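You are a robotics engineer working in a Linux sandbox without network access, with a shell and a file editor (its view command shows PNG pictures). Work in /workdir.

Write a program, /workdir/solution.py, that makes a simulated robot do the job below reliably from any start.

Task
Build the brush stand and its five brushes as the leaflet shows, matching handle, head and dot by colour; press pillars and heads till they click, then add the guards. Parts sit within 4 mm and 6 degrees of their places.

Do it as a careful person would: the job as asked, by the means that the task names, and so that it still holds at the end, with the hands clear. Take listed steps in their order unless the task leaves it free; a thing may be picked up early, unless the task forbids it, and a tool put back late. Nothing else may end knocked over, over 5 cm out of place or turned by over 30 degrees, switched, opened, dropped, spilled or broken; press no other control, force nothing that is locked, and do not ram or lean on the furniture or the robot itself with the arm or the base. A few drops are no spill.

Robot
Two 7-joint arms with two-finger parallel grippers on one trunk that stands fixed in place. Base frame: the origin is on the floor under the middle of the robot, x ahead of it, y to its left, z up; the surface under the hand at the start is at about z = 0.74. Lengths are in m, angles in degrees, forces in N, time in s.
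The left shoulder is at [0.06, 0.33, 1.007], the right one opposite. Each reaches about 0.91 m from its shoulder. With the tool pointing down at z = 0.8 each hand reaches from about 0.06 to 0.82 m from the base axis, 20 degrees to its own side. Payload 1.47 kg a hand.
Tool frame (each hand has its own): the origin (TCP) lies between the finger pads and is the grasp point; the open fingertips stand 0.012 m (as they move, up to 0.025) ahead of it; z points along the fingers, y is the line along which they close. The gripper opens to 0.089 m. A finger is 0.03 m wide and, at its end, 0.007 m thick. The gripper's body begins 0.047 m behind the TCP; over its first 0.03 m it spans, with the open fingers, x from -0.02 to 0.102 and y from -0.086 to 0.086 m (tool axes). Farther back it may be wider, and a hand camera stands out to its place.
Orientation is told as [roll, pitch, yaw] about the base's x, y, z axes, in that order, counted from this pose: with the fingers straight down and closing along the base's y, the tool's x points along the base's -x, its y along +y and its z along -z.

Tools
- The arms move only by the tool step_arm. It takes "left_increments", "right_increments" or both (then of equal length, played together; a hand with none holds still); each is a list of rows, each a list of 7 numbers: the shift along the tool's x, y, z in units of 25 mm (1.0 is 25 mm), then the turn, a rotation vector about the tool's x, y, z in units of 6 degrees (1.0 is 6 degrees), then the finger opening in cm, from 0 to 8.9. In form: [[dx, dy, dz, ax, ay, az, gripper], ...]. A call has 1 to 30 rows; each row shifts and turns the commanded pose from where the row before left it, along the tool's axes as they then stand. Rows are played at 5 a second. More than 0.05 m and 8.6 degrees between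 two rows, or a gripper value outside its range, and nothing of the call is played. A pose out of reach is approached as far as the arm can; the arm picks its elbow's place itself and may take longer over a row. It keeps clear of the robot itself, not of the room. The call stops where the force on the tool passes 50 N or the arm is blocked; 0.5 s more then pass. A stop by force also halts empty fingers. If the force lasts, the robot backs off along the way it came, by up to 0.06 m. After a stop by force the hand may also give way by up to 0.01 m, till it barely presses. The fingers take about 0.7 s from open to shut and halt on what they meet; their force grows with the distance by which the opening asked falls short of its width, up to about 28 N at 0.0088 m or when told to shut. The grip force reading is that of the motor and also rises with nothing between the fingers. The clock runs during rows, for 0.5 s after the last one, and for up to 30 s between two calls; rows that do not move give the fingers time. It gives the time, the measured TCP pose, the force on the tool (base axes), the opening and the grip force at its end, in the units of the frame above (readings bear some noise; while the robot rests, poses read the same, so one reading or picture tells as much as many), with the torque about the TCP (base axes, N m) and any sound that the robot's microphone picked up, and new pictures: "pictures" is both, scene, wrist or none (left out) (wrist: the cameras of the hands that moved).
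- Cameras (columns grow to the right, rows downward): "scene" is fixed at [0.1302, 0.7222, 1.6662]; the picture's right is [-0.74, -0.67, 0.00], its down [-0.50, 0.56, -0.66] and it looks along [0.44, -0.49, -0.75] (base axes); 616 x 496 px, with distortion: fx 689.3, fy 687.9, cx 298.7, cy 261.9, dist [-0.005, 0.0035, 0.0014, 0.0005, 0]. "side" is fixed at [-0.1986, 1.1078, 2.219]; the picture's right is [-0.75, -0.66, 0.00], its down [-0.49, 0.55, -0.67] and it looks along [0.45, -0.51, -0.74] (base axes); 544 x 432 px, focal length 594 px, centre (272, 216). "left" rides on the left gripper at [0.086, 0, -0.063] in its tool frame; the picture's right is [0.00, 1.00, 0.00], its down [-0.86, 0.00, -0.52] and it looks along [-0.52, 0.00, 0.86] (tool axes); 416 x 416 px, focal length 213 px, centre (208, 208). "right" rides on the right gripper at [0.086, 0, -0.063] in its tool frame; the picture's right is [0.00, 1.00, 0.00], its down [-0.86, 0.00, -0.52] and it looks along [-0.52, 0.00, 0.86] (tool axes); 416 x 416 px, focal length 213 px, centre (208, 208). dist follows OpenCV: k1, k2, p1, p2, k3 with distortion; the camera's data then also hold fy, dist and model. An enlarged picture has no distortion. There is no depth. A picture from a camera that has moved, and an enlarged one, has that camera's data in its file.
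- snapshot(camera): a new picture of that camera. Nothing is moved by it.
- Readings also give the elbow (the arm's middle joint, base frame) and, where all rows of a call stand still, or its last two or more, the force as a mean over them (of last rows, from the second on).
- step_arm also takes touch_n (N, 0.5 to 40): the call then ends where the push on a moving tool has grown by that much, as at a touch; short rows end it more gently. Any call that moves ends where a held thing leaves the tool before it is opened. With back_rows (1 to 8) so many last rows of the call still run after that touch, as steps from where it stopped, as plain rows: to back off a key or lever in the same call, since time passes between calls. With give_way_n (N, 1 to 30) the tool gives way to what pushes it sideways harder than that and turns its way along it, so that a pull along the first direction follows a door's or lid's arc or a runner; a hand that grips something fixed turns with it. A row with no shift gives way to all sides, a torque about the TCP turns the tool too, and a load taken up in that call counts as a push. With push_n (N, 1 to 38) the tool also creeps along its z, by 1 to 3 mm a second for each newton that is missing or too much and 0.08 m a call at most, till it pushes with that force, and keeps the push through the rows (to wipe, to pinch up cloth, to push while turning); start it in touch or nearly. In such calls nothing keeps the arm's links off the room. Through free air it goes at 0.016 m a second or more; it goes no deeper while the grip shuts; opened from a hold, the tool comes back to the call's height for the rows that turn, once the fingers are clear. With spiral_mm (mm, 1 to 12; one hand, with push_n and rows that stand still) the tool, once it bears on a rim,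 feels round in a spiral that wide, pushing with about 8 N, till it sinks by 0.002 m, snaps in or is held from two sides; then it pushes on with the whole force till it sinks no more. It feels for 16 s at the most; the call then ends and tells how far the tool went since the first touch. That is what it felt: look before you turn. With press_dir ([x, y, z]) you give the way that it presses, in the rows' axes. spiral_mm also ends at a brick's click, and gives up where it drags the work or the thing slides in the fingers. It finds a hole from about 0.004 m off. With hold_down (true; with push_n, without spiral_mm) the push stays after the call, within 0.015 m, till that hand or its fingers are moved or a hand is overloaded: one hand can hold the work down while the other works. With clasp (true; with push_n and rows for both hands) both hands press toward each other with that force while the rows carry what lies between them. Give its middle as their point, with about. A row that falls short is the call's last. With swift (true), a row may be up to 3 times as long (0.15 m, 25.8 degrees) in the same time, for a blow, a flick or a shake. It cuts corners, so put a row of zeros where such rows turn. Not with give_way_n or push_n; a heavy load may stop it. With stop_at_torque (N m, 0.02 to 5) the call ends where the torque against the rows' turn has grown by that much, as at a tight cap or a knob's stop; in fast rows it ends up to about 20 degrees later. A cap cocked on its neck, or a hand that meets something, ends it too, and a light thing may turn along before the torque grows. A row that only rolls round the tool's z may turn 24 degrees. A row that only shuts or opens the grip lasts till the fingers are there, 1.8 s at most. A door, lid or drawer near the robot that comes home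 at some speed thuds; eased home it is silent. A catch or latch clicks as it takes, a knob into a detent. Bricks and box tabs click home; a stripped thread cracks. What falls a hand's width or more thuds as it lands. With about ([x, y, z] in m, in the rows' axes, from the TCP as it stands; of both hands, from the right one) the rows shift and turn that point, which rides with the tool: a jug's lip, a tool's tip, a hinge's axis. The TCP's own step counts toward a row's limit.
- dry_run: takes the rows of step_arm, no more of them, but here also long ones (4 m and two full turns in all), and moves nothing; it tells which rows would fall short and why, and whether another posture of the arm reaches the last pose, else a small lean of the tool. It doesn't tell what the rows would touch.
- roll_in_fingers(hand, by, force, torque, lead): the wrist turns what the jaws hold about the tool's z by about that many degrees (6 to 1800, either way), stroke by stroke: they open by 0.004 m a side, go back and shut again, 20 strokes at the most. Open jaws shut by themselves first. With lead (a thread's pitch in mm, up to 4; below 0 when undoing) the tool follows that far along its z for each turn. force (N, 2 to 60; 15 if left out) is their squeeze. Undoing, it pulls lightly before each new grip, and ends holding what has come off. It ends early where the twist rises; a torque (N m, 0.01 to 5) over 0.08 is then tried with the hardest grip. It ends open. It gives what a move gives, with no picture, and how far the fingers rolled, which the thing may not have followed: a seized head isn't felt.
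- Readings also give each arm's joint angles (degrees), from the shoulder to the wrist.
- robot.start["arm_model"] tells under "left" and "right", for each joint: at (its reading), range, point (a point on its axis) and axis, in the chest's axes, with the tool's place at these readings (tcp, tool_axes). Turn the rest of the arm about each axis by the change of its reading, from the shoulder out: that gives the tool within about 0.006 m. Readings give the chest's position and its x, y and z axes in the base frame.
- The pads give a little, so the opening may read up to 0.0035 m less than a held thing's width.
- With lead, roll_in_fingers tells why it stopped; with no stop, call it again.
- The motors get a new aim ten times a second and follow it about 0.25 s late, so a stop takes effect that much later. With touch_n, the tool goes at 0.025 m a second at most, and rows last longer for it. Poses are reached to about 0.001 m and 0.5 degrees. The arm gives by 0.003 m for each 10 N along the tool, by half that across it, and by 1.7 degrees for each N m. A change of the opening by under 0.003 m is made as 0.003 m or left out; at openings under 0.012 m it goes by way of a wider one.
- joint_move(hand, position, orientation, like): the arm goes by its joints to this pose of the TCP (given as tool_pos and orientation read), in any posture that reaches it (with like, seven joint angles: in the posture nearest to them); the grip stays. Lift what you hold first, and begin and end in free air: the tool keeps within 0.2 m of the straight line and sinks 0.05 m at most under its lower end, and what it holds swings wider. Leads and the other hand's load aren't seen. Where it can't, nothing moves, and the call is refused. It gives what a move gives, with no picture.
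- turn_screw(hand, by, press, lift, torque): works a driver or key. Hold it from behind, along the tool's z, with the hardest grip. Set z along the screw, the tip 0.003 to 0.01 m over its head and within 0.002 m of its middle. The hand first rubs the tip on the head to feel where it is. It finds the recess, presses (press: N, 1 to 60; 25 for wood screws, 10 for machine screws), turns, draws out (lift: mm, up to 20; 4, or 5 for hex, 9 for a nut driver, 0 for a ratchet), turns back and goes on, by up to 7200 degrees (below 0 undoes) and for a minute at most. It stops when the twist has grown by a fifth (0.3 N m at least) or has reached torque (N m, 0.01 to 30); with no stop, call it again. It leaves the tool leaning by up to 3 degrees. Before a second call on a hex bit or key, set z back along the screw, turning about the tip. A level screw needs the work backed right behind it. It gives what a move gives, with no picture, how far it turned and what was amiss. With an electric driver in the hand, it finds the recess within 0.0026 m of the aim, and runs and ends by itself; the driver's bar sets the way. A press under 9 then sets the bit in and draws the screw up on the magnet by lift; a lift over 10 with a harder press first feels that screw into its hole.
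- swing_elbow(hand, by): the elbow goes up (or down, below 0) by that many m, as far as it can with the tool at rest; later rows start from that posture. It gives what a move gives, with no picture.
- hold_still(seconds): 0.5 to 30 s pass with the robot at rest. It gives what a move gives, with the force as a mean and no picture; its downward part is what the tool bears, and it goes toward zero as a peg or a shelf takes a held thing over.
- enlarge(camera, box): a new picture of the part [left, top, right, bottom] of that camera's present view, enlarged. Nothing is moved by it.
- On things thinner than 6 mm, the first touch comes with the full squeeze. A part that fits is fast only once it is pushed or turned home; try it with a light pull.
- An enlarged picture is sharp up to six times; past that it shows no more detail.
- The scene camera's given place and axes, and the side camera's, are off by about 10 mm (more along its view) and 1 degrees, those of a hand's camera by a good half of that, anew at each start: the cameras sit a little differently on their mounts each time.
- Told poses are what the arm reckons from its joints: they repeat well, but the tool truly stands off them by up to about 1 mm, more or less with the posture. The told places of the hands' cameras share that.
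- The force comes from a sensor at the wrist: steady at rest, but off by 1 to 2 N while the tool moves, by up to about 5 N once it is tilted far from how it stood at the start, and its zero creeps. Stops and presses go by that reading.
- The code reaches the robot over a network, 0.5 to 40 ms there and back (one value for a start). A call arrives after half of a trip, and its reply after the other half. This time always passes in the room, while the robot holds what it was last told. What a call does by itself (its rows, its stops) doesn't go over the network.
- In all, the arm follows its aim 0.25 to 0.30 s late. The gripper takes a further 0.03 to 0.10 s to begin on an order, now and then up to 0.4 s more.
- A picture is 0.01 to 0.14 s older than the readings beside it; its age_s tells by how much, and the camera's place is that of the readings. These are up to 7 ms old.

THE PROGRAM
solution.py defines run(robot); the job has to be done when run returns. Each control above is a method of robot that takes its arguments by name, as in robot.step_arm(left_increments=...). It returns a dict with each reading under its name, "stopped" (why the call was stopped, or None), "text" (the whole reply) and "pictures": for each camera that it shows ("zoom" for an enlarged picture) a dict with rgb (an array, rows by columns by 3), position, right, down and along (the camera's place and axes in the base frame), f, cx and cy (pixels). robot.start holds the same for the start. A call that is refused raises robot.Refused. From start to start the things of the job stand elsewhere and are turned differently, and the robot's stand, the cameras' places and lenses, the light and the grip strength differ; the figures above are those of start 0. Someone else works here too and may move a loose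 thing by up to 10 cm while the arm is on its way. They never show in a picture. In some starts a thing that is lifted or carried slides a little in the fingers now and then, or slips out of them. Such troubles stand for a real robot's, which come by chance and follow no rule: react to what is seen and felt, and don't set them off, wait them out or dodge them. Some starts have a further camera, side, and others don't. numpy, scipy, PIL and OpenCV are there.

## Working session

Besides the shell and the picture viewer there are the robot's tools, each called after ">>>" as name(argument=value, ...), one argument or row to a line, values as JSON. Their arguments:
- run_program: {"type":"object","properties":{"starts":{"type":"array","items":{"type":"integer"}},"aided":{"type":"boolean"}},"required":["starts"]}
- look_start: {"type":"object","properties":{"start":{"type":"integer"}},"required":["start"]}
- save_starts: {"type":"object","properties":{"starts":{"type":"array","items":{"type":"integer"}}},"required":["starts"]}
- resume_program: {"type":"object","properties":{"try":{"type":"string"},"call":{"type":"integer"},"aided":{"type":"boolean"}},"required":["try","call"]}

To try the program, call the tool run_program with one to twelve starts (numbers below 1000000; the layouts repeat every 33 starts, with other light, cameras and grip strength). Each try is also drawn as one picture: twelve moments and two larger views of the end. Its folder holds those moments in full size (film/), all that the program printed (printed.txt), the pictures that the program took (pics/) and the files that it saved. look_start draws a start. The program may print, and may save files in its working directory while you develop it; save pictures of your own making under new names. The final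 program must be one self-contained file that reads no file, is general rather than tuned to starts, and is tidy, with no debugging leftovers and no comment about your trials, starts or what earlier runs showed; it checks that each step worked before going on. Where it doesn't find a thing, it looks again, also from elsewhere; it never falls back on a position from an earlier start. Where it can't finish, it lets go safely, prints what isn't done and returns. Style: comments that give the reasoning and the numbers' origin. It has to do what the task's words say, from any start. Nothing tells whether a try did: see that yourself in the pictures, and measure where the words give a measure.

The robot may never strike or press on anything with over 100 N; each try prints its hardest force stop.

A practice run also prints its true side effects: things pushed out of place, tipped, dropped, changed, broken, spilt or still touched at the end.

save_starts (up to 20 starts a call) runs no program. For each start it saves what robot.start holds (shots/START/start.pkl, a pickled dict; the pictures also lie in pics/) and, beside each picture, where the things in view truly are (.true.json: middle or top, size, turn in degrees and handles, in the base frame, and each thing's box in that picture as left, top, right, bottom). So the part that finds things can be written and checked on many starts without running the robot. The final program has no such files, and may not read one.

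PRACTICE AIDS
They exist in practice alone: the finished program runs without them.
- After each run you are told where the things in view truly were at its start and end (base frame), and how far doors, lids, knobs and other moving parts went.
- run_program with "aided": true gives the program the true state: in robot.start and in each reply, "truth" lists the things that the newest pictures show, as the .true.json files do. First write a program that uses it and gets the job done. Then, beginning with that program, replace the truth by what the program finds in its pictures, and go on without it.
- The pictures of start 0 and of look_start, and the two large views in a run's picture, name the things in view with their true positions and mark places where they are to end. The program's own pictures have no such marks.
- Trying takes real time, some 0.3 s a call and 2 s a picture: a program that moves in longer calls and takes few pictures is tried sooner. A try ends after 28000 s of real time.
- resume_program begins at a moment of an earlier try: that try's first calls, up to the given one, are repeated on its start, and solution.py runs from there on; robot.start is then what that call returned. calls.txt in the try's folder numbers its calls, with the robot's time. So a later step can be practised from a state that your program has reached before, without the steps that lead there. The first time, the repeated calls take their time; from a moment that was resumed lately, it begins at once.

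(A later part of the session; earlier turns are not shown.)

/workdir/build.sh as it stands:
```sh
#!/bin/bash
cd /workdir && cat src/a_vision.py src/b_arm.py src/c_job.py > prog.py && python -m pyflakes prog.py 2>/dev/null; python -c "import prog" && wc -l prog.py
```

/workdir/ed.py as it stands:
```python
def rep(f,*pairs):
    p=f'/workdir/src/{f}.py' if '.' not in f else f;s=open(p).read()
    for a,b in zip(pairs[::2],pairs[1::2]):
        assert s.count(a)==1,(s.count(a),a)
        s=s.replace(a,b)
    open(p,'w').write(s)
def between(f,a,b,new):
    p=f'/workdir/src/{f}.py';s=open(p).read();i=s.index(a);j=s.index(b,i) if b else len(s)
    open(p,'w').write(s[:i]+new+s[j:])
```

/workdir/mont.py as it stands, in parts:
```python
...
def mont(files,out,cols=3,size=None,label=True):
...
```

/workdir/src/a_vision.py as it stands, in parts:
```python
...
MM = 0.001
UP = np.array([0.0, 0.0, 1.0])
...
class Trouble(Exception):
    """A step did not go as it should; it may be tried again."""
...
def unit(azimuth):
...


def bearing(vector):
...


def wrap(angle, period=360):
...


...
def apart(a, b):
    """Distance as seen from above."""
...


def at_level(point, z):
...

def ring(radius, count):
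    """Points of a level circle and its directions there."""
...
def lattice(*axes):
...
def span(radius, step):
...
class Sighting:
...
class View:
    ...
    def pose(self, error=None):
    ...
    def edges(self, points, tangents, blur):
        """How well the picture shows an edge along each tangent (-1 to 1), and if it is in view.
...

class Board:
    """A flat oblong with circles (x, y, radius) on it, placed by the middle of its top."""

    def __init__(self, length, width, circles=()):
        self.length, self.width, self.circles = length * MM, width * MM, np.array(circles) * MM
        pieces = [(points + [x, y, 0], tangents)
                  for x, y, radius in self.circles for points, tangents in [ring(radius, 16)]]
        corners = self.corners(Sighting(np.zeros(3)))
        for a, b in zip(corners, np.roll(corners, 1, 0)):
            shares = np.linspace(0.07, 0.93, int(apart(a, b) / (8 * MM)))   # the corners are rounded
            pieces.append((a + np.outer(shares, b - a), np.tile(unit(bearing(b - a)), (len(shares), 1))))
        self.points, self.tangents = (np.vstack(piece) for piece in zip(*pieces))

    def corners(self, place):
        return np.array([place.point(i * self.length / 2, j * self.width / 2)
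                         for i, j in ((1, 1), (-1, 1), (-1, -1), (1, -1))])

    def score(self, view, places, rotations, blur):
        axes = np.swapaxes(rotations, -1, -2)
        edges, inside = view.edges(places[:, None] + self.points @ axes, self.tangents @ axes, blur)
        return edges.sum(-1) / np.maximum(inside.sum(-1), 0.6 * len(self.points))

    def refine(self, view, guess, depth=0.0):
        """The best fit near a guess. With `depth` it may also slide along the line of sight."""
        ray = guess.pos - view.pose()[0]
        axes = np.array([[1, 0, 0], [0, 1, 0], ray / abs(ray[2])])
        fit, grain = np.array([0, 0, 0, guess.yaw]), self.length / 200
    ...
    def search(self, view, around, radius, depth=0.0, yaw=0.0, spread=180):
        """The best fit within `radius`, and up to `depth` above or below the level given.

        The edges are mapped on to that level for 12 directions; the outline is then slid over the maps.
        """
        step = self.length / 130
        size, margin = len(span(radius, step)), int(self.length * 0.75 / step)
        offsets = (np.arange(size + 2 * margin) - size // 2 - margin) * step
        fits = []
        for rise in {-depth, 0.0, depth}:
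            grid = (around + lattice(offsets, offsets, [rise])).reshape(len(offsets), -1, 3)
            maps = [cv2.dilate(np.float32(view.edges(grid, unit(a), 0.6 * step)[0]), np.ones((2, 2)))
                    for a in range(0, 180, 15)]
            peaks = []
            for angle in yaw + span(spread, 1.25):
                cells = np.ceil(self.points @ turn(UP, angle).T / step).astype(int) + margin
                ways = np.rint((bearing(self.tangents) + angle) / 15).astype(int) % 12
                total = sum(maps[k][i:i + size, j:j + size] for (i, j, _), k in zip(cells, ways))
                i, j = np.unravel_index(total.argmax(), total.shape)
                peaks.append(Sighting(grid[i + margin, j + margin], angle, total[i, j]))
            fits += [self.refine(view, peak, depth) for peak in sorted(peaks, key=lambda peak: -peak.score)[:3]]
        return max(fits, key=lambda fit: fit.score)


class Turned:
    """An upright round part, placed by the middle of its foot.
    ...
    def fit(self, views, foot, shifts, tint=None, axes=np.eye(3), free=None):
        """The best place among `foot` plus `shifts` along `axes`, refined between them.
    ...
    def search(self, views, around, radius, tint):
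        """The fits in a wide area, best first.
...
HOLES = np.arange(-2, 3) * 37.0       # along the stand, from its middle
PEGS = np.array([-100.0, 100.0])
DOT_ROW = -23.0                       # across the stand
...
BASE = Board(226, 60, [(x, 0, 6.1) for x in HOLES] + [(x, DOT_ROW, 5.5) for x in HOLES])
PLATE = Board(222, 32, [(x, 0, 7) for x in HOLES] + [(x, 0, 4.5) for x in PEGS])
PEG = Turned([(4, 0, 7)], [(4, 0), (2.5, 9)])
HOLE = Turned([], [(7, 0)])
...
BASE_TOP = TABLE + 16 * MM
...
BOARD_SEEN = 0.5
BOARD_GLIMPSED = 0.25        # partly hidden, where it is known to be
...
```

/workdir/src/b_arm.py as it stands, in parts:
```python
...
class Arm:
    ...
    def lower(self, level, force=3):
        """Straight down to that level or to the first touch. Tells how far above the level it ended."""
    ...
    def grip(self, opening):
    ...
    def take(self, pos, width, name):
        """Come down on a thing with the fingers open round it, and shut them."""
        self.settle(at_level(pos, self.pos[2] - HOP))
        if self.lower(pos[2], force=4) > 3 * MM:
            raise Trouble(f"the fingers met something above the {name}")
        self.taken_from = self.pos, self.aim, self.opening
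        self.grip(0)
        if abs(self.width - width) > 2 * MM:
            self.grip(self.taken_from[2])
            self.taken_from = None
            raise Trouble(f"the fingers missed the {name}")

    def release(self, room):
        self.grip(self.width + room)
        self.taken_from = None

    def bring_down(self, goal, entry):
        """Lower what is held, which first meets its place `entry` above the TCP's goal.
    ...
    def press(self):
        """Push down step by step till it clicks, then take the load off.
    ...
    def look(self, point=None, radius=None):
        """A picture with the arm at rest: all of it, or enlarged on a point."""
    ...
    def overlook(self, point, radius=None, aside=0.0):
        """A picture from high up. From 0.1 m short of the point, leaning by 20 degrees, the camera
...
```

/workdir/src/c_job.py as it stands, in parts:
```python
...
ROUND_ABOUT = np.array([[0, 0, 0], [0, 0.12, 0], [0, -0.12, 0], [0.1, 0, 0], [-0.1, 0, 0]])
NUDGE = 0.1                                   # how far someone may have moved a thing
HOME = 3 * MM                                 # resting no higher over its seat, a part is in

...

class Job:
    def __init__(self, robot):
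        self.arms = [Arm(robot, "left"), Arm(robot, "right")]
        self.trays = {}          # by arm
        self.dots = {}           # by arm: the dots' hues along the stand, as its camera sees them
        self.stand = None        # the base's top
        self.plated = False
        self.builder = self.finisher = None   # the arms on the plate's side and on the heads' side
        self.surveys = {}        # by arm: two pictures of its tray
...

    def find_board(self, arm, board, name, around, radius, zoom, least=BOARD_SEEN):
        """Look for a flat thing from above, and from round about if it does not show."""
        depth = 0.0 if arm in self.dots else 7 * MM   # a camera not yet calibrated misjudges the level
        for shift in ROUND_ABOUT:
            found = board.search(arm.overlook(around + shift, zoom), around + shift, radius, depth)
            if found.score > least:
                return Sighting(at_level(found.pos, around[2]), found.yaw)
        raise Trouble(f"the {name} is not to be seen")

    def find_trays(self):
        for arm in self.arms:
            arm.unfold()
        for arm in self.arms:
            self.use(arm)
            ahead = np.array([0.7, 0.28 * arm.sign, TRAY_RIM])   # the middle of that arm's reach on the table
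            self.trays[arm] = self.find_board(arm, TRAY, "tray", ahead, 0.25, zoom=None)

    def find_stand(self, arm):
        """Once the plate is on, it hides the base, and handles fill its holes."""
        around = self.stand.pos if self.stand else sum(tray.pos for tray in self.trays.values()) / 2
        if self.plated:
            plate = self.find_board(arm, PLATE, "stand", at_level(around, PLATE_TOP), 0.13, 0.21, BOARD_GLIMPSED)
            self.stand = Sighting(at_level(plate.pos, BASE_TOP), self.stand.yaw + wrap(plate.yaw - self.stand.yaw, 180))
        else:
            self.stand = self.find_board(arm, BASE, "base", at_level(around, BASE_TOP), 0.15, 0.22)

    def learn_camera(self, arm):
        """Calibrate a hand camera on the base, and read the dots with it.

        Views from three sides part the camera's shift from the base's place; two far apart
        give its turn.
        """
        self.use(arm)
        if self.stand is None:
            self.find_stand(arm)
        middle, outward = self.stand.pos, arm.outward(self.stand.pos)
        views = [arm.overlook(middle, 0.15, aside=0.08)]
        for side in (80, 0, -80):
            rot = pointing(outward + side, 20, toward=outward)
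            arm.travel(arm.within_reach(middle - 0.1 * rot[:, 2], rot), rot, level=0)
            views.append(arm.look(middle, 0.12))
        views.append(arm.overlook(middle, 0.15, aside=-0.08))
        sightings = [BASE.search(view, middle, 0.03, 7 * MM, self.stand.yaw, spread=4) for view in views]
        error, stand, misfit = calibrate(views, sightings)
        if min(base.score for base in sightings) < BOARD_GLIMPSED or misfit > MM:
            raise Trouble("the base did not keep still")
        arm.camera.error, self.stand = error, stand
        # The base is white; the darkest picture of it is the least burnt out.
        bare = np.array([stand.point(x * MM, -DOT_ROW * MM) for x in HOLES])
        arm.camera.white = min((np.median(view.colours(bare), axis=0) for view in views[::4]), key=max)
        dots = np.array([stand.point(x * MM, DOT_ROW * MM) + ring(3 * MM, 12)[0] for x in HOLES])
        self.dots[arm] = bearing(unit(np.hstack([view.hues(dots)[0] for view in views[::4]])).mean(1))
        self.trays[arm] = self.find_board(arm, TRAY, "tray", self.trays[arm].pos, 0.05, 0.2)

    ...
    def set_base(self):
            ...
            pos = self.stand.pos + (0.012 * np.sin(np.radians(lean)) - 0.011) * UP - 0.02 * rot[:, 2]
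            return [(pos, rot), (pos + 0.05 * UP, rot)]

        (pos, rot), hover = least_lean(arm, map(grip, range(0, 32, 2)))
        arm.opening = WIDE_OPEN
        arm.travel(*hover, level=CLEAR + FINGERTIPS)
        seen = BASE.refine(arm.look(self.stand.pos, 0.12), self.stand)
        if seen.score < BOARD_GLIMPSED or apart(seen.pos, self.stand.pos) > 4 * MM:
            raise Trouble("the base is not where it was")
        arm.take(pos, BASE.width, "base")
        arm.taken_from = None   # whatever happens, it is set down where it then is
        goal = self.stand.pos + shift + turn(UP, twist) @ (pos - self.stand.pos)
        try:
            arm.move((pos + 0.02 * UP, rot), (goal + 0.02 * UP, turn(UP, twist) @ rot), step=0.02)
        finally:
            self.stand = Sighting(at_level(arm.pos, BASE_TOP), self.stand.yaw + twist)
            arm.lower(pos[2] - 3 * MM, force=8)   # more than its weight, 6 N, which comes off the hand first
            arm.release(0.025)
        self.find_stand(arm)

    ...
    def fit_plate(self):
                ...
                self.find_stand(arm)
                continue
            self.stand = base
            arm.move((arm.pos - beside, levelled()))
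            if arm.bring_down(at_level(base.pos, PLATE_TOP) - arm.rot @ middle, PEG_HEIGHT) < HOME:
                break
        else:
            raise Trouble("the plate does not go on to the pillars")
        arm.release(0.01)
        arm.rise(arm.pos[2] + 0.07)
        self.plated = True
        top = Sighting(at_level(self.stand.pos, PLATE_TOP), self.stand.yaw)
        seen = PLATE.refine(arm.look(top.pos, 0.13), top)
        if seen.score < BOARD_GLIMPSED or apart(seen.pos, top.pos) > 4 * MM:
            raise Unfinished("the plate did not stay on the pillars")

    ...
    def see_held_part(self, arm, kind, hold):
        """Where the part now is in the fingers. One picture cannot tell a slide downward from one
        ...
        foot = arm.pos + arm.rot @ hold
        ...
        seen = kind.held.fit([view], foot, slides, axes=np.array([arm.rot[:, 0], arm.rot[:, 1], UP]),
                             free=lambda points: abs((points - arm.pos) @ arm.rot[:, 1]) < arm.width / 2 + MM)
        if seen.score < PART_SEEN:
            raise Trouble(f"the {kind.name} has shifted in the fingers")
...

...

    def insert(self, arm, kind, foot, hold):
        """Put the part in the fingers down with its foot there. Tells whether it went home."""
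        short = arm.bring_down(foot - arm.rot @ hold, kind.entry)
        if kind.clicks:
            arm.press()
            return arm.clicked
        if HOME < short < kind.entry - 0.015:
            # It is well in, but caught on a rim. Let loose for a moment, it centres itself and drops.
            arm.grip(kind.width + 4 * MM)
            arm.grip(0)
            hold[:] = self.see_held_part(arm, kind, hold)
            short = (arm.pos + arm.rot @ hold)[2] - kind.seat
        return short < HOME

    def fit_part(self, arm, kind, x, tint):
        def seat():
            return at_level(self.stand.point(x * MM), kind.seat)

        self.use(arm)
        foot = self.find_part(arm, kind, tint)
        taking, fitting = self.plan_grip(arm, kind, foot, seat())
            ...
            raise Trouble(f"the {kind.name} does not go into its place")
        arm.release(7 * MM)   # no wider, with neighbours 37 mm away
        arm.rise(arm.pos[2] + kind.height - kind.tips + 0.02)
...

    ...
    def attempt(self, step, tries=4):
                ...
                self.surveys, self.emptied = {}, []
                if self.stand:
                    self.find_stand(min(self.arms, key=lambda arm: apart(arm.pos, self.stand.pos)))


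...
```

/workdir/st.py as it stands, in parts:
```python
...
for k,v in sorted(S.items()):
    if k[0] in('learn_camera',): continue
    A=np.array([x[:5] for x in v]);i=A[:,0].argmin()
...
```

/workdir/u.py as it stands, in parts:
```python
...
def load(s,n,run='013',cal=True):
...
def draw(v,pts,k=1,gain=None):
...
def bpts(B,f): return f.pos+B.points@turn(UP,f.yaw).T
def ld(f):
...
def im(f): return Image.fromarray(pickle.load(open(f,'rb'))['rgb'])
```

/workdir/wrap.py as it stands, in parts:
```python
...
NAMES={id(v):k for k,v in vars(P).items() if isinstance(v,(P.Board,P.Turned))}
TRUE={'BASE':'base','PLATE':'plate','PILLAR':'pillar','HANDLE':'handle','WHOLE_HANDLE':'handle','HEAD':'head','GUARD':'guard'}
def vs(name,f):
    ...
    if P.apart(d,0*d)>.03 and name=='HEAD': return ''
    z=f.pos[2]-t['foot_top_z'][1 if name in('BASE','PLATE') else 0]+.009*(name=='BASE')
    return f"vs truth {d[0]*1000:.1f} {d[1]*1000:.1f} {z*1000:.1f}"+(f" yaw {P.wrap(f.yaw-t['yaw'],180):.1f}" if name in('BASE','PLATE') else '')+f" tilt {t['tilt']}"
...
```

```bash
cd /workdir && python - <<'E'
from u import *
fs=sorted(glob.glob('runs/019_start1/08[89]_*.pkl')+glob.glob('runs/019_start1/09[045]_*.pkl')+glob.glob('runs/019_start1/*18guards_find_part.pkl')+glob.glob('runs/019_start1/*13heads_find_part.pkl'))
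print(fs)
mont([im(f) for f in fs],'tmp/a.png',4)
for t in pickle.load(open('runs/019_start1/094_21guards_find_part.pkl','rb'))['truth']:
    if 'guard' in t['name']: print(t['centre'],t['tilt'],t['foot_top_z'])
fs=sorted(glob.glob('runs/019_start10/*12handles*.pkl'));print(fs)
mont([im(f) for f in fs],'tmp/b.png',4)
E
```

```text
['runs/019_start1/054_13heads_find_part.pkl', 'runs/019_start1/055_13heads_find_part.pkl', 'runs/019_start1/088_21guards_take_part.pkl', 'runs/019_start1/089_21guards_find_board.pkl', 'runs/019_start1/090_21guards_find_board.pkl', 'runs/019_start1/094_21guards_find_part.pkl', 'runs/019_start1/095_21guards_find_part.pkl']
[0.593, 0.079, 0.858] 0 [0.837, 0.878]
[0.756, -0.133, 0.764] 0 [0.744, 0.785]
[0.68, -0.191, 0.764] 0 [0.744, 0.785]
[0.545, 0.134, 0.857] 0 [0.837, 0.878]
[0.569, 0.107, 0.857] 0 [0.837, 0.878]
['runs/019_start10/051_12handles_take_part.pkl', 'runs/019_start10/052_12handles_see_held_part.pkl', 'runs/019_start10/053_12handles_see_target.pkl', 'runs/019_start10/054_12handles_see_held_part.pkl', 'runs/019_start10/055_12handles_see_held_part.pkl', 'runs/019_start10/056_12handles_see_target.pkl', 'runs/019_start10/057_12handles_see_held_part.pkl', 'runs/019_start10/058_12handles_see_held_part.pkl', 'runs/019_start10/059_12handles_see_target.pkl', 'runs/019_start10/060_12handles_fit_part.pkl']
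```

View /workdir/tmp/a.png

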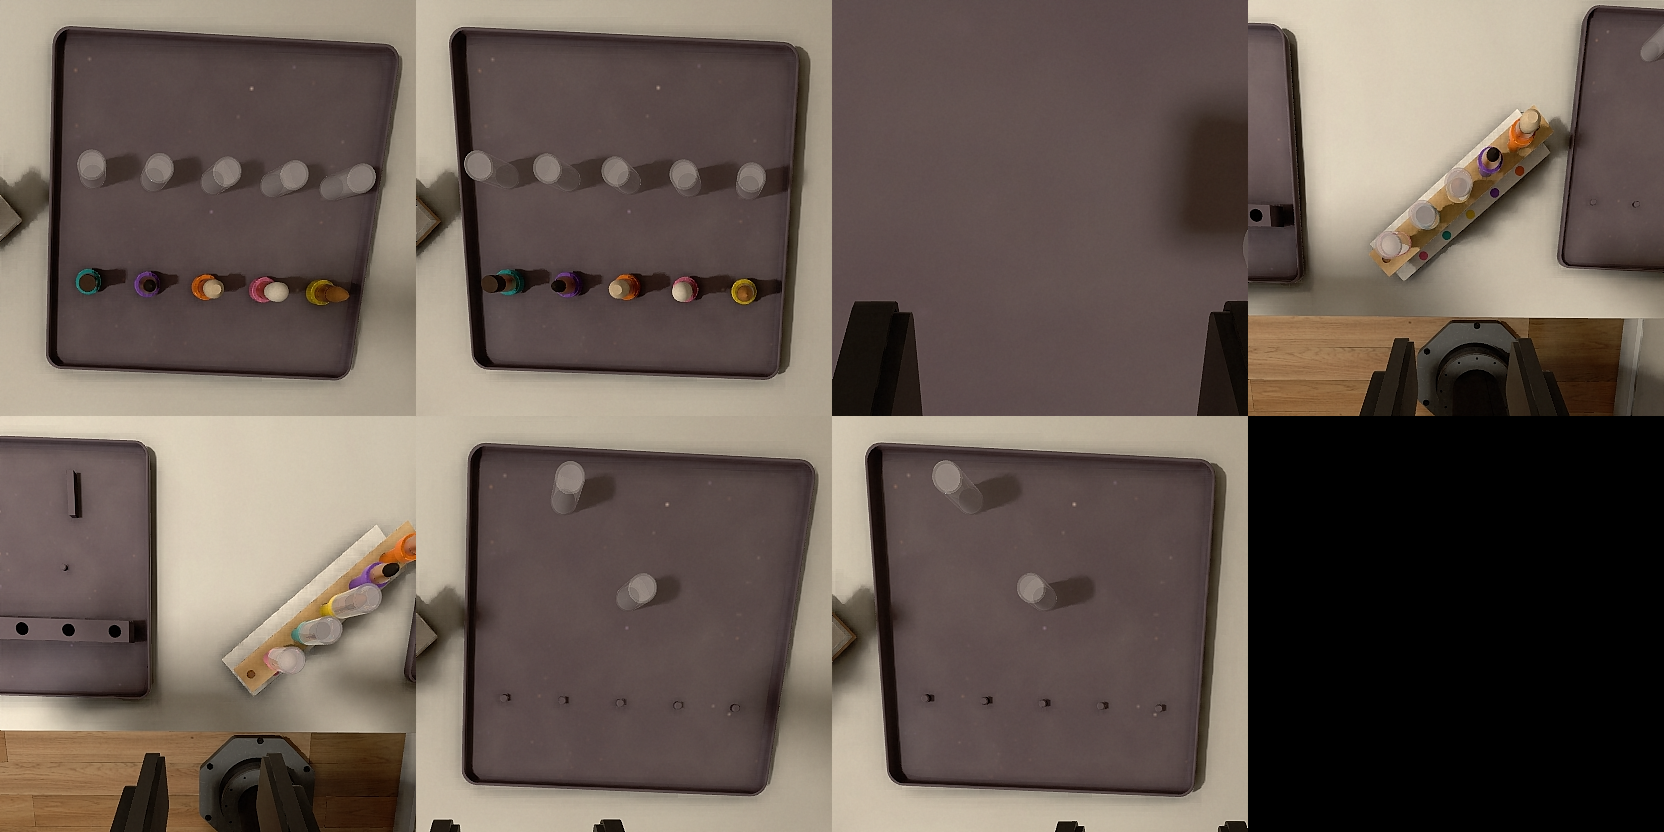

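View /workdir/tmp/b.png

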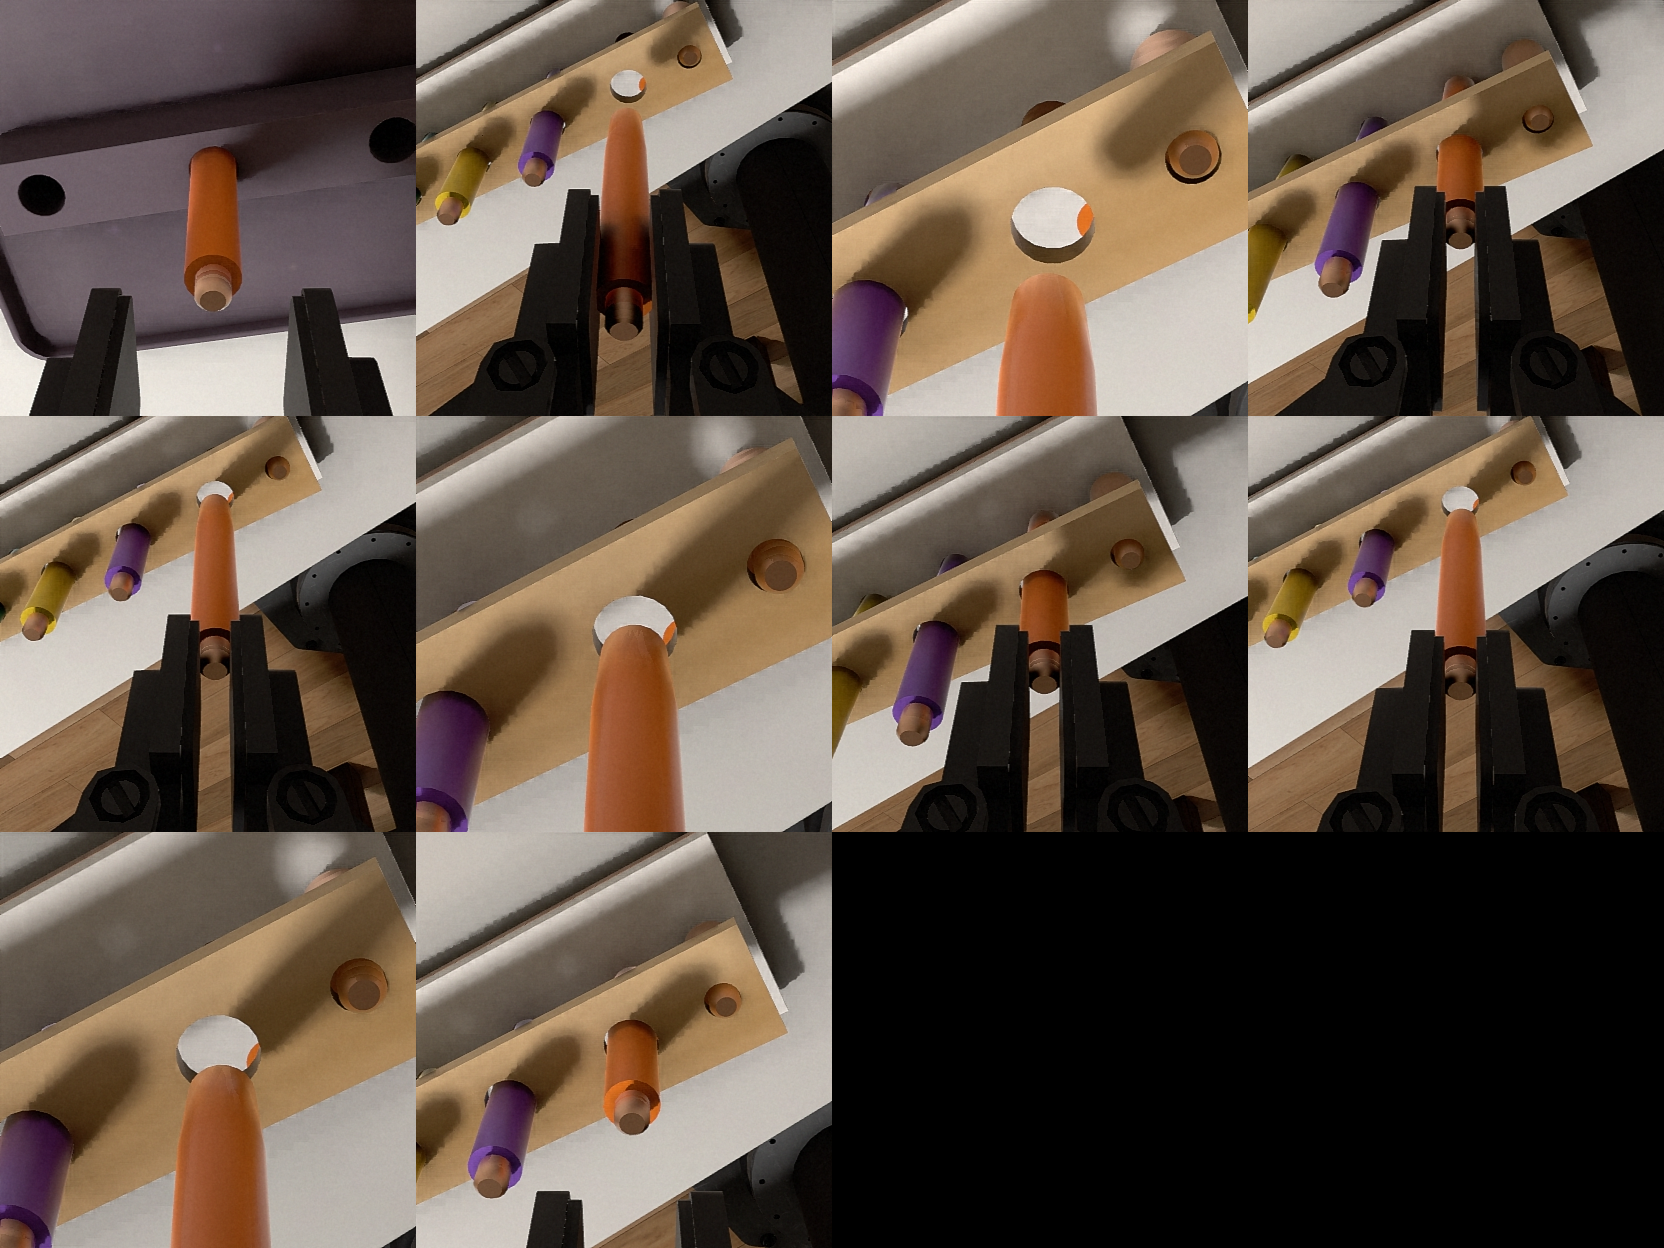

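```bash
cd /workdir && cat > hx.py <<'E'
import glob,re,sys,numpy as np,collections
np.set_printoptions(precision=2,suppress=True,linewidth=170)
D=collections.defaultdict(list)
for f in sorted(sum((glob.glob(f'runs/{r}_start*/log.txt') for r in sys.argv[1:]),[])):
    rows=[];yaw=None
    for l in open(f):
        m=re.match(r'\s+\d+ \w+ [lr] [\d.]+ \[.*?\] \[(.*?)\]',l)
        if m: yaw=float(m.group(1).split(',')[2])+180
        if l.startswith('STEP'): rows=[];down=None
        if l.startswith('DOWN') and down is None: down=float(l.split()[2])
        if l.startswith(('FIT see_held','FIT fit_part')):
            m=re.search(r'vs truth (\S+) (\S+) (\S+)',l)
            if m:
                d=[float(x) for x in re.search(r' d \[(.*?)\]',l).group(1).split()]
                e=np.array([float(x) for x in m.groups()]);c,s=np.cos(np.radians(yaw)),np.sin(np.radians(yaw))
                rows.append([e[0]*c+e[1]*s,e[0]*s-e[1]*c,e[2],d[2]])
                if l.startswith('FIT fit_part'): D[l.split()[2]].append([rows[0][0]-rows[-1][0],rows[0][1]-rows[-1][1],rows[0][2],rows[0][3],down,int(f.split('start')[1].split('/')[0])])
for k,v in D.items():
    v=np.array(v);print(k,len(v),'ex,ey,ez,dz mean',v.mean(0)[:4],'sd',v.std(0)[:4])
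    m=abs(v[:,3])<2;print('  ex~dz',np.polyfit(v[m,3],v[m,0],1),'r',np.corrcoef(v[m,3],v[m,0])[0,1].round(2),' ez~dz',np.polyfit(v[m,3],v[m,2],1))
    if k=='HANDLE': print(v[v[:,4]>3]);print(v[abs(v[:,3])>1.2])
    else: print(v[abs(v[:,3])>1.5])
E
python hx.py 019
```

```text
PILLAR 24 ex,ey,ez,dz mean [ 0.11 -0.09  0.06  0.21] sd [0.62 0.39 0.51 0.53]
  ex~dz [0.38 0.03] r 0.32  ez~dz [ 0.34 -0.01]
[]
HANDLE 60 ex,ey,ez,dz mean [0.38 0.03 0.43 0.28] sd [0.67 0.47 0.61 0.57]
  ex~dz [0.14 0.34] r 0.12  ez~dz [0.33 0.34]
[[ 0.41 -0.28  1.1   0.6   6.5  10.  ]
 [ 1.67  0.35  2.5   1.5  25.4  10.  ]
 [-1.01 -0.5  -1.   -0.8   4.4  12.  ]
 [ 0.62 -0.14  0.2  -0.1   6.3  15.  ]
 [ 0.13 -0.18  0.3   0.1   6.6   2.  ]
 [ 1.17  0.74  0.3   0.2   6.9   2.  ]]
[[ 0.45  0.54  1.    1.5   1.2  10.  ]
 [ 1.67  0.35  2.5   1.5  25.4  10.  ]
 [ 0.    0.    1.7   1.3   1.3  11.  ]
 [-0.1  -0.3   0.2   1.3   0.4   5.  ]
 [-0.22 -0.01 -0.4   1.3  -0.1   9.  ]]
HEAD 24 ex,ey,ez,dz mean [ 0.26  0.21 -0.08  0.05] sd [0.61 0.7  0.87 0.85]
  ex~dz [0.45 0.27] r 0.45  ez~dz [ 0.59 -0.17]
[[ 0.75  0.76  3.    2.9  10.2   3.  ]]
GUARD 60 ex,ey,ez,dz mean [-0.06  0.18 -0.17  0.02] sd [0.58 0.42 0.51 0.56]
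  ex~dz [ 0.52 -0.04] r 0.43  ez~dz [ 0.59 -0.15]
[[-0.83  0.46 -0.7   2.3  -1.1   7.  ]]
```

```bash
cd /workdir && grep "FIT find_board BASE\|FIT set_base\|PLACE" runs/019_start12/log.txt | cut -c1-160; python - <<'E'
from ed import *
between('a_vision','class Board:','    def corners(','''class Board:
    """A flat oblong with circles (x, y, radius) on it, placed by the middle of its top.

    It may carry another one, `height` above it.
    """

    def __init__(self, length, width, circles=(), carries=None, height=0):
        self.length, self.width, self.circles = length * MM, width * MM, np.array(circles) * MM
        pieces = [(points + [x, y, 0], tangents)
                  for x, y, radius in self.circles for points, tangents in [ring(radius, 16)]]
        corners = self.corners(Sighting(np.zeros(3)))
        for a, b in zip(corners, np.roll(corners, 1, 0)):
            shares = np.linspace(0.07, 0.93, int(apart(a, b) / (8 * MM)))   # the corners are rounded
            pieces.append((a + np.outer(shares, b - a), np.tile(unit(bearing(b - a)), (len(shares), 1))))
        if carries:
            pieces.append((carries.points + height * MM * UP, carries.tangents))
        self.points, self.tangents = (np.vstack(piece) for piece in zip(*pieces))

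''')
rep('a_vision','''        fits = []
        for rise in {-depth, 0.0, depth}:
            grid = (around + lattice(offsets, offsets, [rise])).reshape(len(offsets), -1, 3)
            maps = [cv2.dilate(np.float32(view.edges(grid, unit(a), 0.6 * step)[0]), np.ones((2, 2)))
                    for a in range(0, 180, 15)]
''','''        levels, fits = self.points[:, 2], []
        for rise in {-depth, 0.0, depth}:
            grid = (around + lattice(offsets, offsets, [rise])).reshape(len(offsets), -1, 3)
            maps = {z: [cv2.dilate(np.float32(view.edges(grid + z * UP, unit(a), 0.6 * step)[0]), np.ones((2, 2)))
                        for a in range(0, 180, 15)] for z in set(levels)}
''','''sum(maps[k][i:i + size, j:j + size] for (i, j, _), k in zip(cells, ways))''','''sum(maps[z][k][i:i + size, j:j + size] for (i, j, _), k, z in zip(cells, ways, levels))''',
'''PEG = Turned(''','''# With the plate on, the five holes of both are hidden or filled.
STAND = Board(226, 60, [(x, DOT_ROW, 5.5) for x in HOLES], Board(222, 32, [(x, 0, 4.5) for x in PEGS]), height=42)
PEG = Turned(''')
E
./build.sh; python - <<'E'
from u import *
ims=[]
for f in sorted(glob.glob('runs/019_start1/*21guards_find_board.pkl')+glob.glob('runs/016_start15/*heads_find_board.pkl')+glob.glob('runs/016_start15/*guards_find_board.pkl')+glob.glob('runs/019_start1/*21guards_find_part.pkl')+glob.glob('runs/019_start1/*05pillars_find_part.pkl')):
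    v=ld(f);t=[t for t in v.truth if 'base' in t['name']]
    eye,ax=v.pose();c=eye+ax[:,2]*(BASE_TOP-eye[2])/ax[2,2]
    t0=time.time();s=STAND.search(v,c,.15,spread=180)
    print(f,round(s.score,2),t and ((s.pos-t[0]['centre'])[:2]*1000,round(wrap(s.yaw-t[0]['yaw']),1)),round(time.time()-t0,1))
    ims.append(draw(v,bpts(STAND,s)))
mont(ims,'tmp/a.png',4)
E
```

```text
FIT find_board BASE 0.77 [0.7144 0.0899 0.7525] 29.0 d [ 4.6 -2.9 -3.5] vs truth -5.6 5.9 -3.5 yaw -0.0 tilt 0 
PLACE [0.72  0.083 0.756] 29 move (array([-0.1 , -0.01,  0.  ]), np.float64(80.0))
FIT set_base BASE 0.04 [0.7194 0.0831 0.756 ] 28.8 d [-0.6  0.   0. ] vs truth -57.6 44.1 -0.0 yaw -1.2 tilt 0 
FIT find_board BASE 0.75 [0.7773 0.0388 0.756 ] 30.1 d [ 57.3 -44.2   0. ] vs truth 0.3 -0.2 -0.0 yaw 0.1 tilt 0 
PLACE [0.777 0.039 0.756] 30 move (array([-0.19,  0.04,  0.  ]), np.float64(60.0))
FIT set_base BASE 0.75 [0.777  0.0392 0.756 ] 30.1 d [-0.4  0.4  0. ] vs truth -0.0 0.2 -0.0 yaw 0.1 tilt 0 
FIT find_board BASE 0.76 [0.5874 0.0791 0.756 ] 89.8 d [1.1 9.3 0. ] vs truth 0.4 -0.9 -0.0 yaw -0.2 tilt 0 
1044 prog.py
runs/016_start15/091_17heads_find_board.pkl 0.36 (array([ 0.5 , -0.25]), np.float64(0.0)) 3.0
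runs/016_start15/098_17heads_find_board.pkl 0.36 (array([ 0.41, -0.53]), np.float64(-0.0)) 2.6
runs/016_start15/101_17heads_find_board.pkl 0.37 (array([ 0.26, -0.34]), np.float64(-0.0)) 2.0
runs/016_start15/104_17heads_find_board.pkl 0.36 (array([ 0.62, -0.41]), np.float64(0.1)) 2.0
runs/016_start15/105_17heads_find_board.pkl 0.36 (array([ 0.35, -0.41]), np.float64(0.0)) 2.0
runs/016_start15/112_17heads_find_board.pkl 0.35 (array([ 0.46, -0.65]), np.float64(-0.1)) 1.9
runs/016_start15/115_17heads_find_board.pkl 0.36 (array([ 0.27, -0.06]), np.float64(0.0)) 2.0
runs/016_start15/118_17heads_find_board.pkl 0.35 (array([ 0.58, -0.12]), np.float64(-0.1)) 2.0
runs/016_start15/119_17heads_find_board.pkl 0.36 (array([ 0.29, -0.19]), np.float64(-0.0)) 1.9
runs/016_start15/126_17heads_find_board.pkl 0.36 (array([ 0.46, -0.73]), np.float64(-0.0)) 1.9
runs/016_start15/129_17heads_find_board.pkl 0.35 (array([ 0.27, -0.38]), np.float64(-0.0)) 2.0
runs/016_start15/132_17heads_find_board.pkl 0.36 (array([ 0.33, -0.64]), np.float64(-0.0)) 1.9
runs/019_start1/020_05pillars_find_part.pkl 0.22 (array([-62.15, 353.59]), np.float64(-42.2)) 1.9
runs/019_start1/021_05pillars_find_part.pkl 0.22 (array([ 84.12, 300.69]), np.float64(137.4)) 1.8
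runs/019_start1/089_21guards_find_board.pkl 0.47 (array([0.68, 1.65]), np.float64(0.4)) 1.7
runs/019_start1/090_21guards_find_board.pkl 0.28 (array([0.43, 1.88]), np.float64(-179.9)) 1.7
runs/019_start1/091_21guards_find_board.pkl 0.37 (array([0.72, 1.71]), np.float64(0.2)) 1.8
runs/019_start1/092_21guards_find_board.pkl 0.25 (array([0.71, 2.04]), np.float64(179.7)) 1.8
runs/019_start1/093_21guards_find_board.pkl 0.21 (array([-175.75,  -95.4 ]), np.float64(138.8)) 1.8
runs/019_start1/094_21guards_find_part.pkl 0.19 (array([ -51.73, -247.58]), np.float64(-43.0)) 1.8
runs/019_start1/095_21guards_find_part.pkl 0.2 (array([ -53.08, -289.34]), np.float64(137.0)) 1.8
```

View /workdir/tmp/a.png

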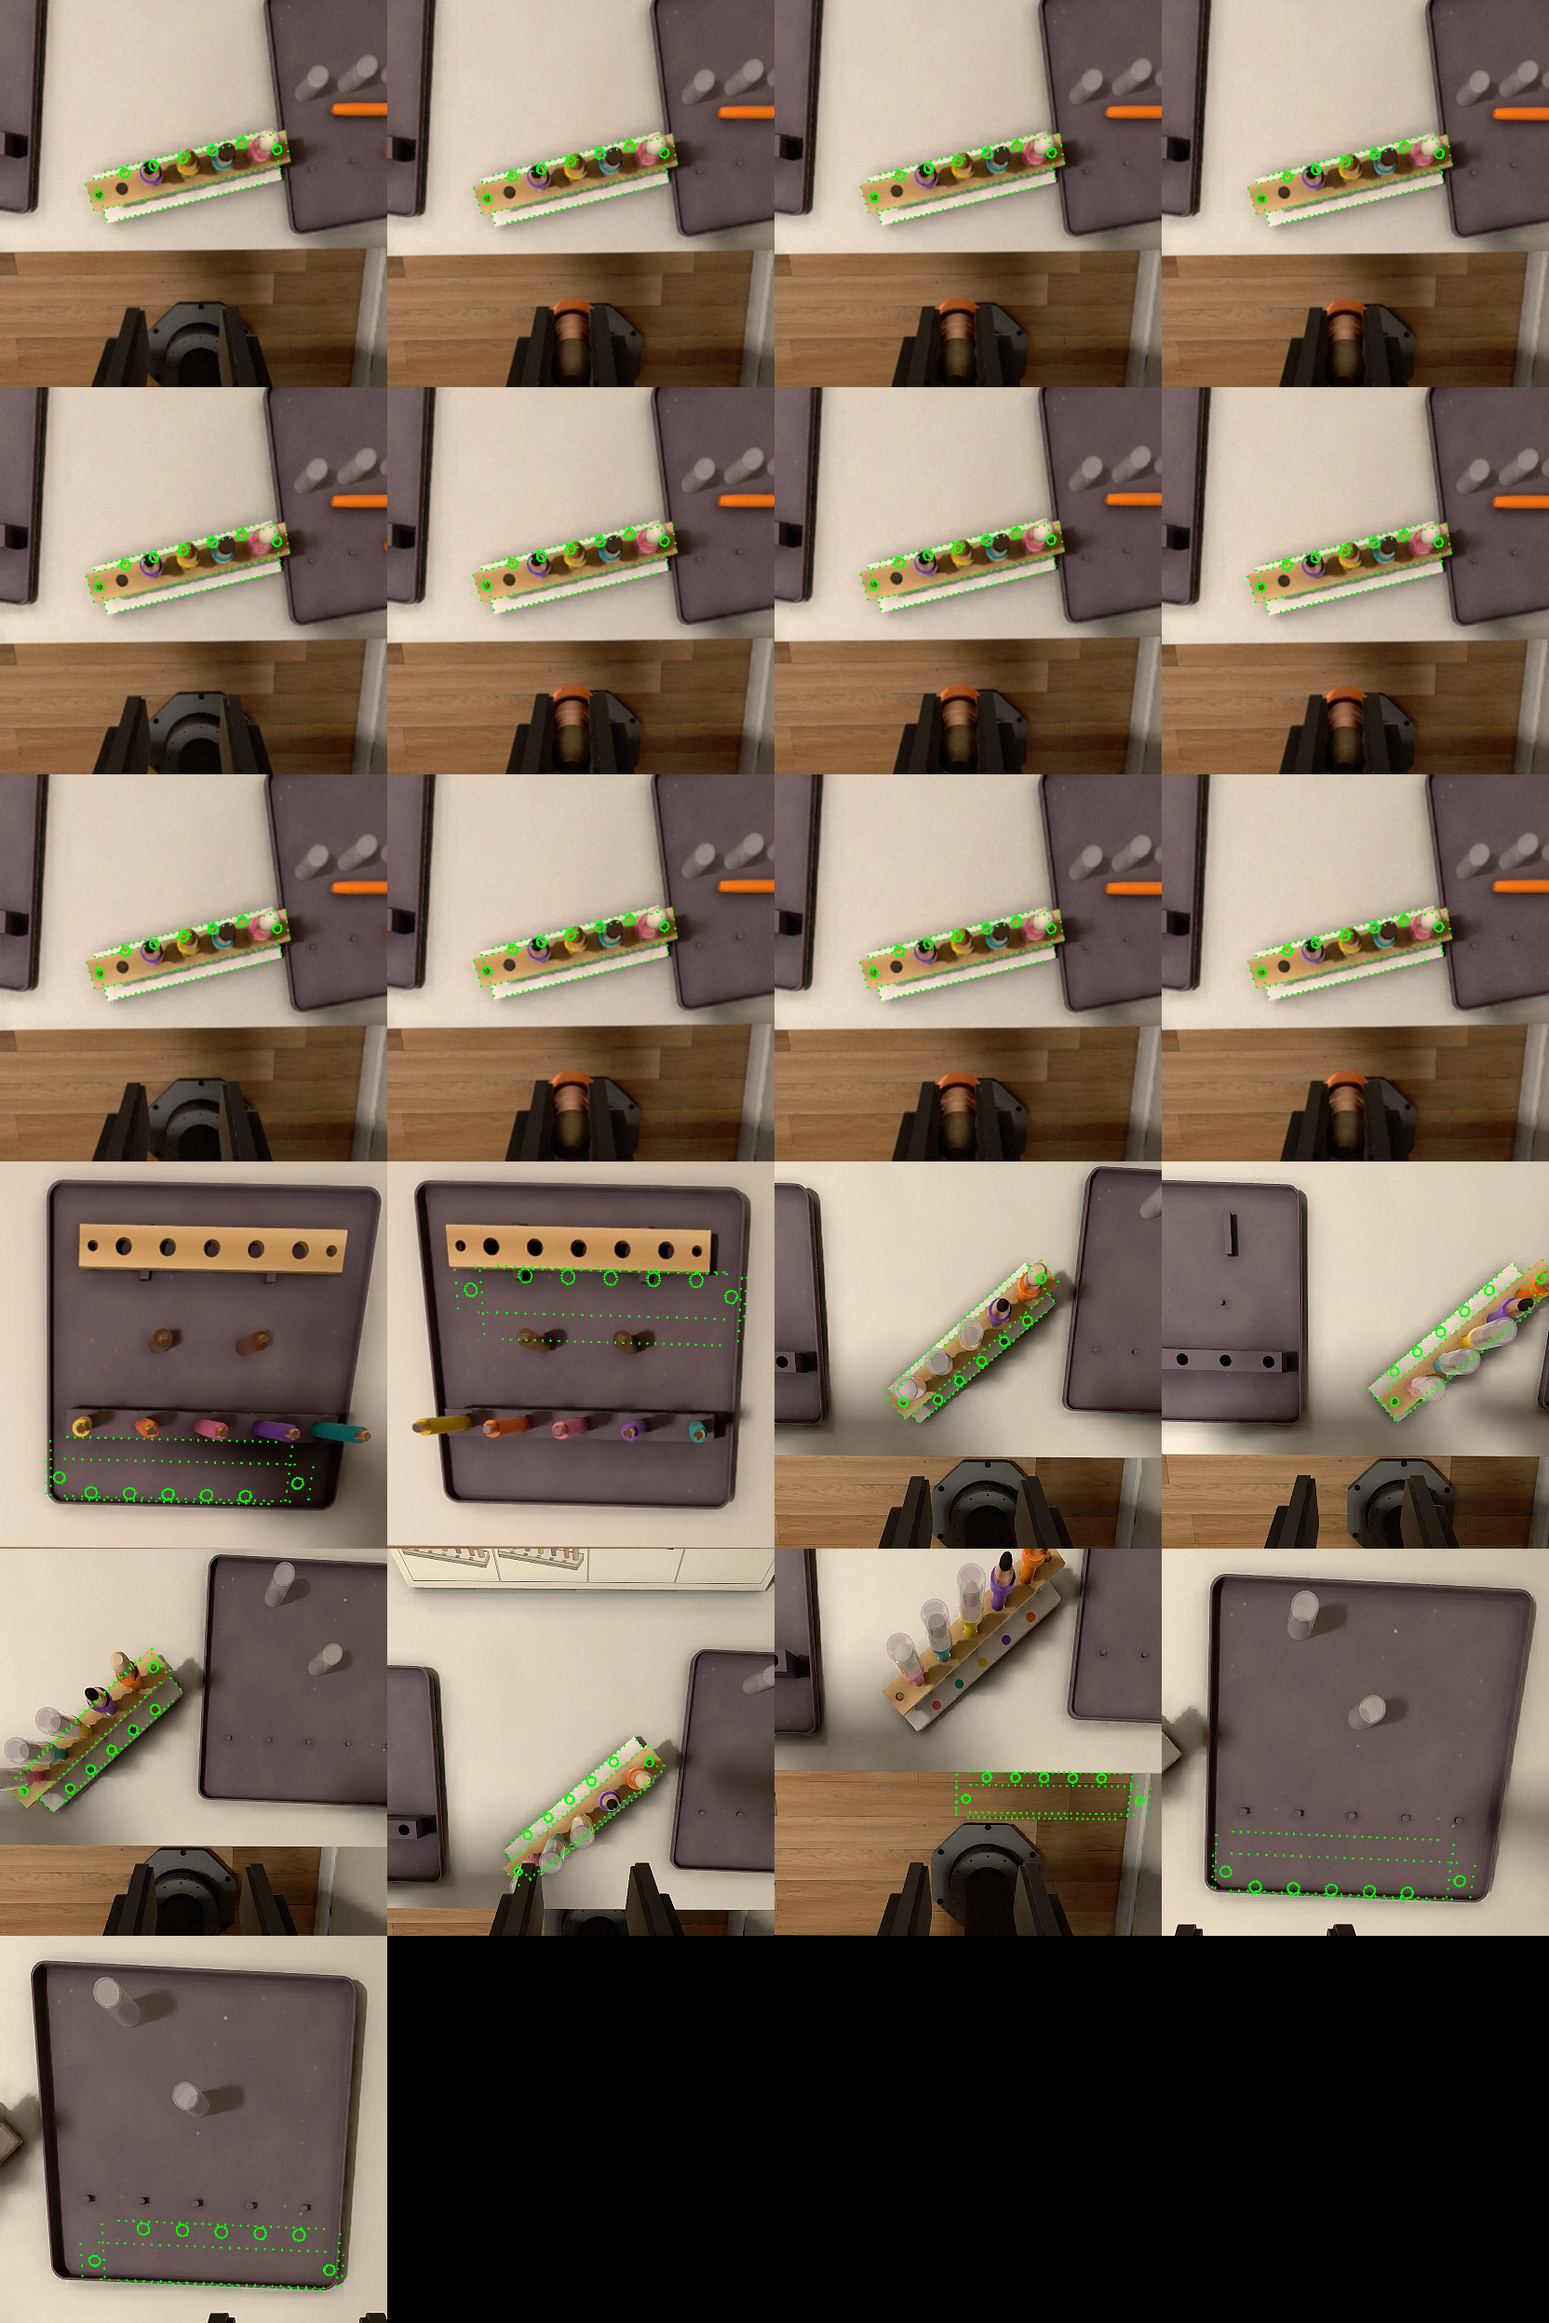

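```bash
cd /workdir && python - <<'E'
from ed import *
between('c_job','    def find_board(','    def find_trays(','''    def find_board(self, arm, board, name, around, radius, zoom, least=BOARD_SEEN, **turned):
        """Look for a flat thing from above, and from round about if it does not show."""
        depth = 0.0 if arm in self.dots else 7 * MM   # a camera not yet calibrated misjudges the level
        for shift in ROUND_ABOUT:
            found = board.search(arm.overlook(around + shift, zoom), around + shift, radius, depth, **turned)
            if found.score > least:
                return Sighting(at_level(found.pos, around[2]), found.yaw)
        raise Trouble(f"the {name} is not to be seen")

''')
between('c_job','    def find_stand(','    def learn_camera(','''    def find_stand(self, arm):
        if self.plated:   # the plate may hide the dots, so its ends are told apart by how it stood before
            self.stand = self.find_board(arm, STAND, "stand", self.stand.pos, 0.13, 0.21, BOARD_GLIMPSED,
                                         yaw=self.stand.yaw, spread=45)
        else:
            around = self.stand.pos if self.stand else sum(tray.pos for tray in self.trays.values()) / 2
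            self.stand = self.find_board(arm, BASE, "base", at_level(around, BASE_TOP), 0.15, 0.22)

''')
rep('c_job','''            raise Trouble("the base did not keep still")''','''            self.find_stand(arm)
            raise Trouble("the base did not keep still")''','''            raise Trouble("the base is not where it was")''','''            self.find_stand(arm)
            raise Trouble("the base is not where it was")''','''                if self.stand:
                    self.find_stand(min(self.arms, key=lambda arm: apart(arm.pos, self.stand.pos)))
''','','arm.release(0.025)','arm.release(BASE.width + 0.025)','arm.release(0.01)','arm.release(PLATE.width + 0.01)',
'arm.release(7 * MM)   # no wider, with neighbours 37 mm away','arm.release(kind.width + LOOSE)',
'''HOME = 3 * MM  ''','''LOOSE = 7 * MM                                # fingers let go by no more, with neighbours 37 mm away
HOME = 3 * MM  ''')
rep('b_arm','''    def release(self, room):
        self.grip(self.width + room)''','''    def release(self, opening):
        self.grip(opening)''','''            self.grip(self.taken_from[2])
            self.taken_from = None
''','''            self.release(self.opening_before)
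'''.replace('self.opening_before','self.taken_from[2]'))
between('c_job','    def insert(self','    def fit_part(','''    def insert(self, arm, kind, foot, hold):
        """Put the part in the fingers down with its foot there. Tells whether it went home."""
        short = arm.bring_down(foot - arm.rot @ hold, kind.entry)
        if kind.clicks:
            arm.press()
            return arm.clicked
        if not HOME < short < kind.entry - 0.015:
            return short < HOME
        # It is well in, but caught on a rim. Let loose, it centres itself and drops.
        arm.grip(kind.width + LOOSE)
        view = arm.look(foot + (kind.height - 0.015) * UP, 0.045)
        heights = lattice(span(MM, MM), span(MM, MM), np.arange(0, short + 2 * MM, 0.5 * MM))
        seen = kind.shape.fit([view], foot, heights, free=between_fingers(arm))
        if seen.pos[2] - foot[2] < HOME:
            return True
        arm.lower(seen.pos[2] - (arm.rot @ hold)[2])
        arm.grip(0)
        return False

''')
rep('c_job','''                             free=lambda points: abs((points - arm.pos) @ arm.rot[:, 1]) < arm.width / 2 + MM)
''','''                             free=between_fingers(arm))
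''','''class Job:''','''def between_fingers(arm):
    return lambda points: abs((points - arm.pos) @ arm.rot[:, 1]) < arm.width / 2 + MM


class Job:''')
rep('wrap.py',"TRUE={'BASE':'base',","TRUE={'BASE':'base','STAND':'base',","in('BASE','PLATE') else 0]+.009*(name=='BASE')","in('BASE','PLATE','STAND') else 0]+.009*(name in('BASE','STAND'))")
rep('st.py',"    if k[0] in('learn_camera',): continue","    if k[0] in('learn_camera','share_work','take_plate') or k==('find_part','PLATE'): continue")
E
./build.sh
```

```text
1052 prog.py
```

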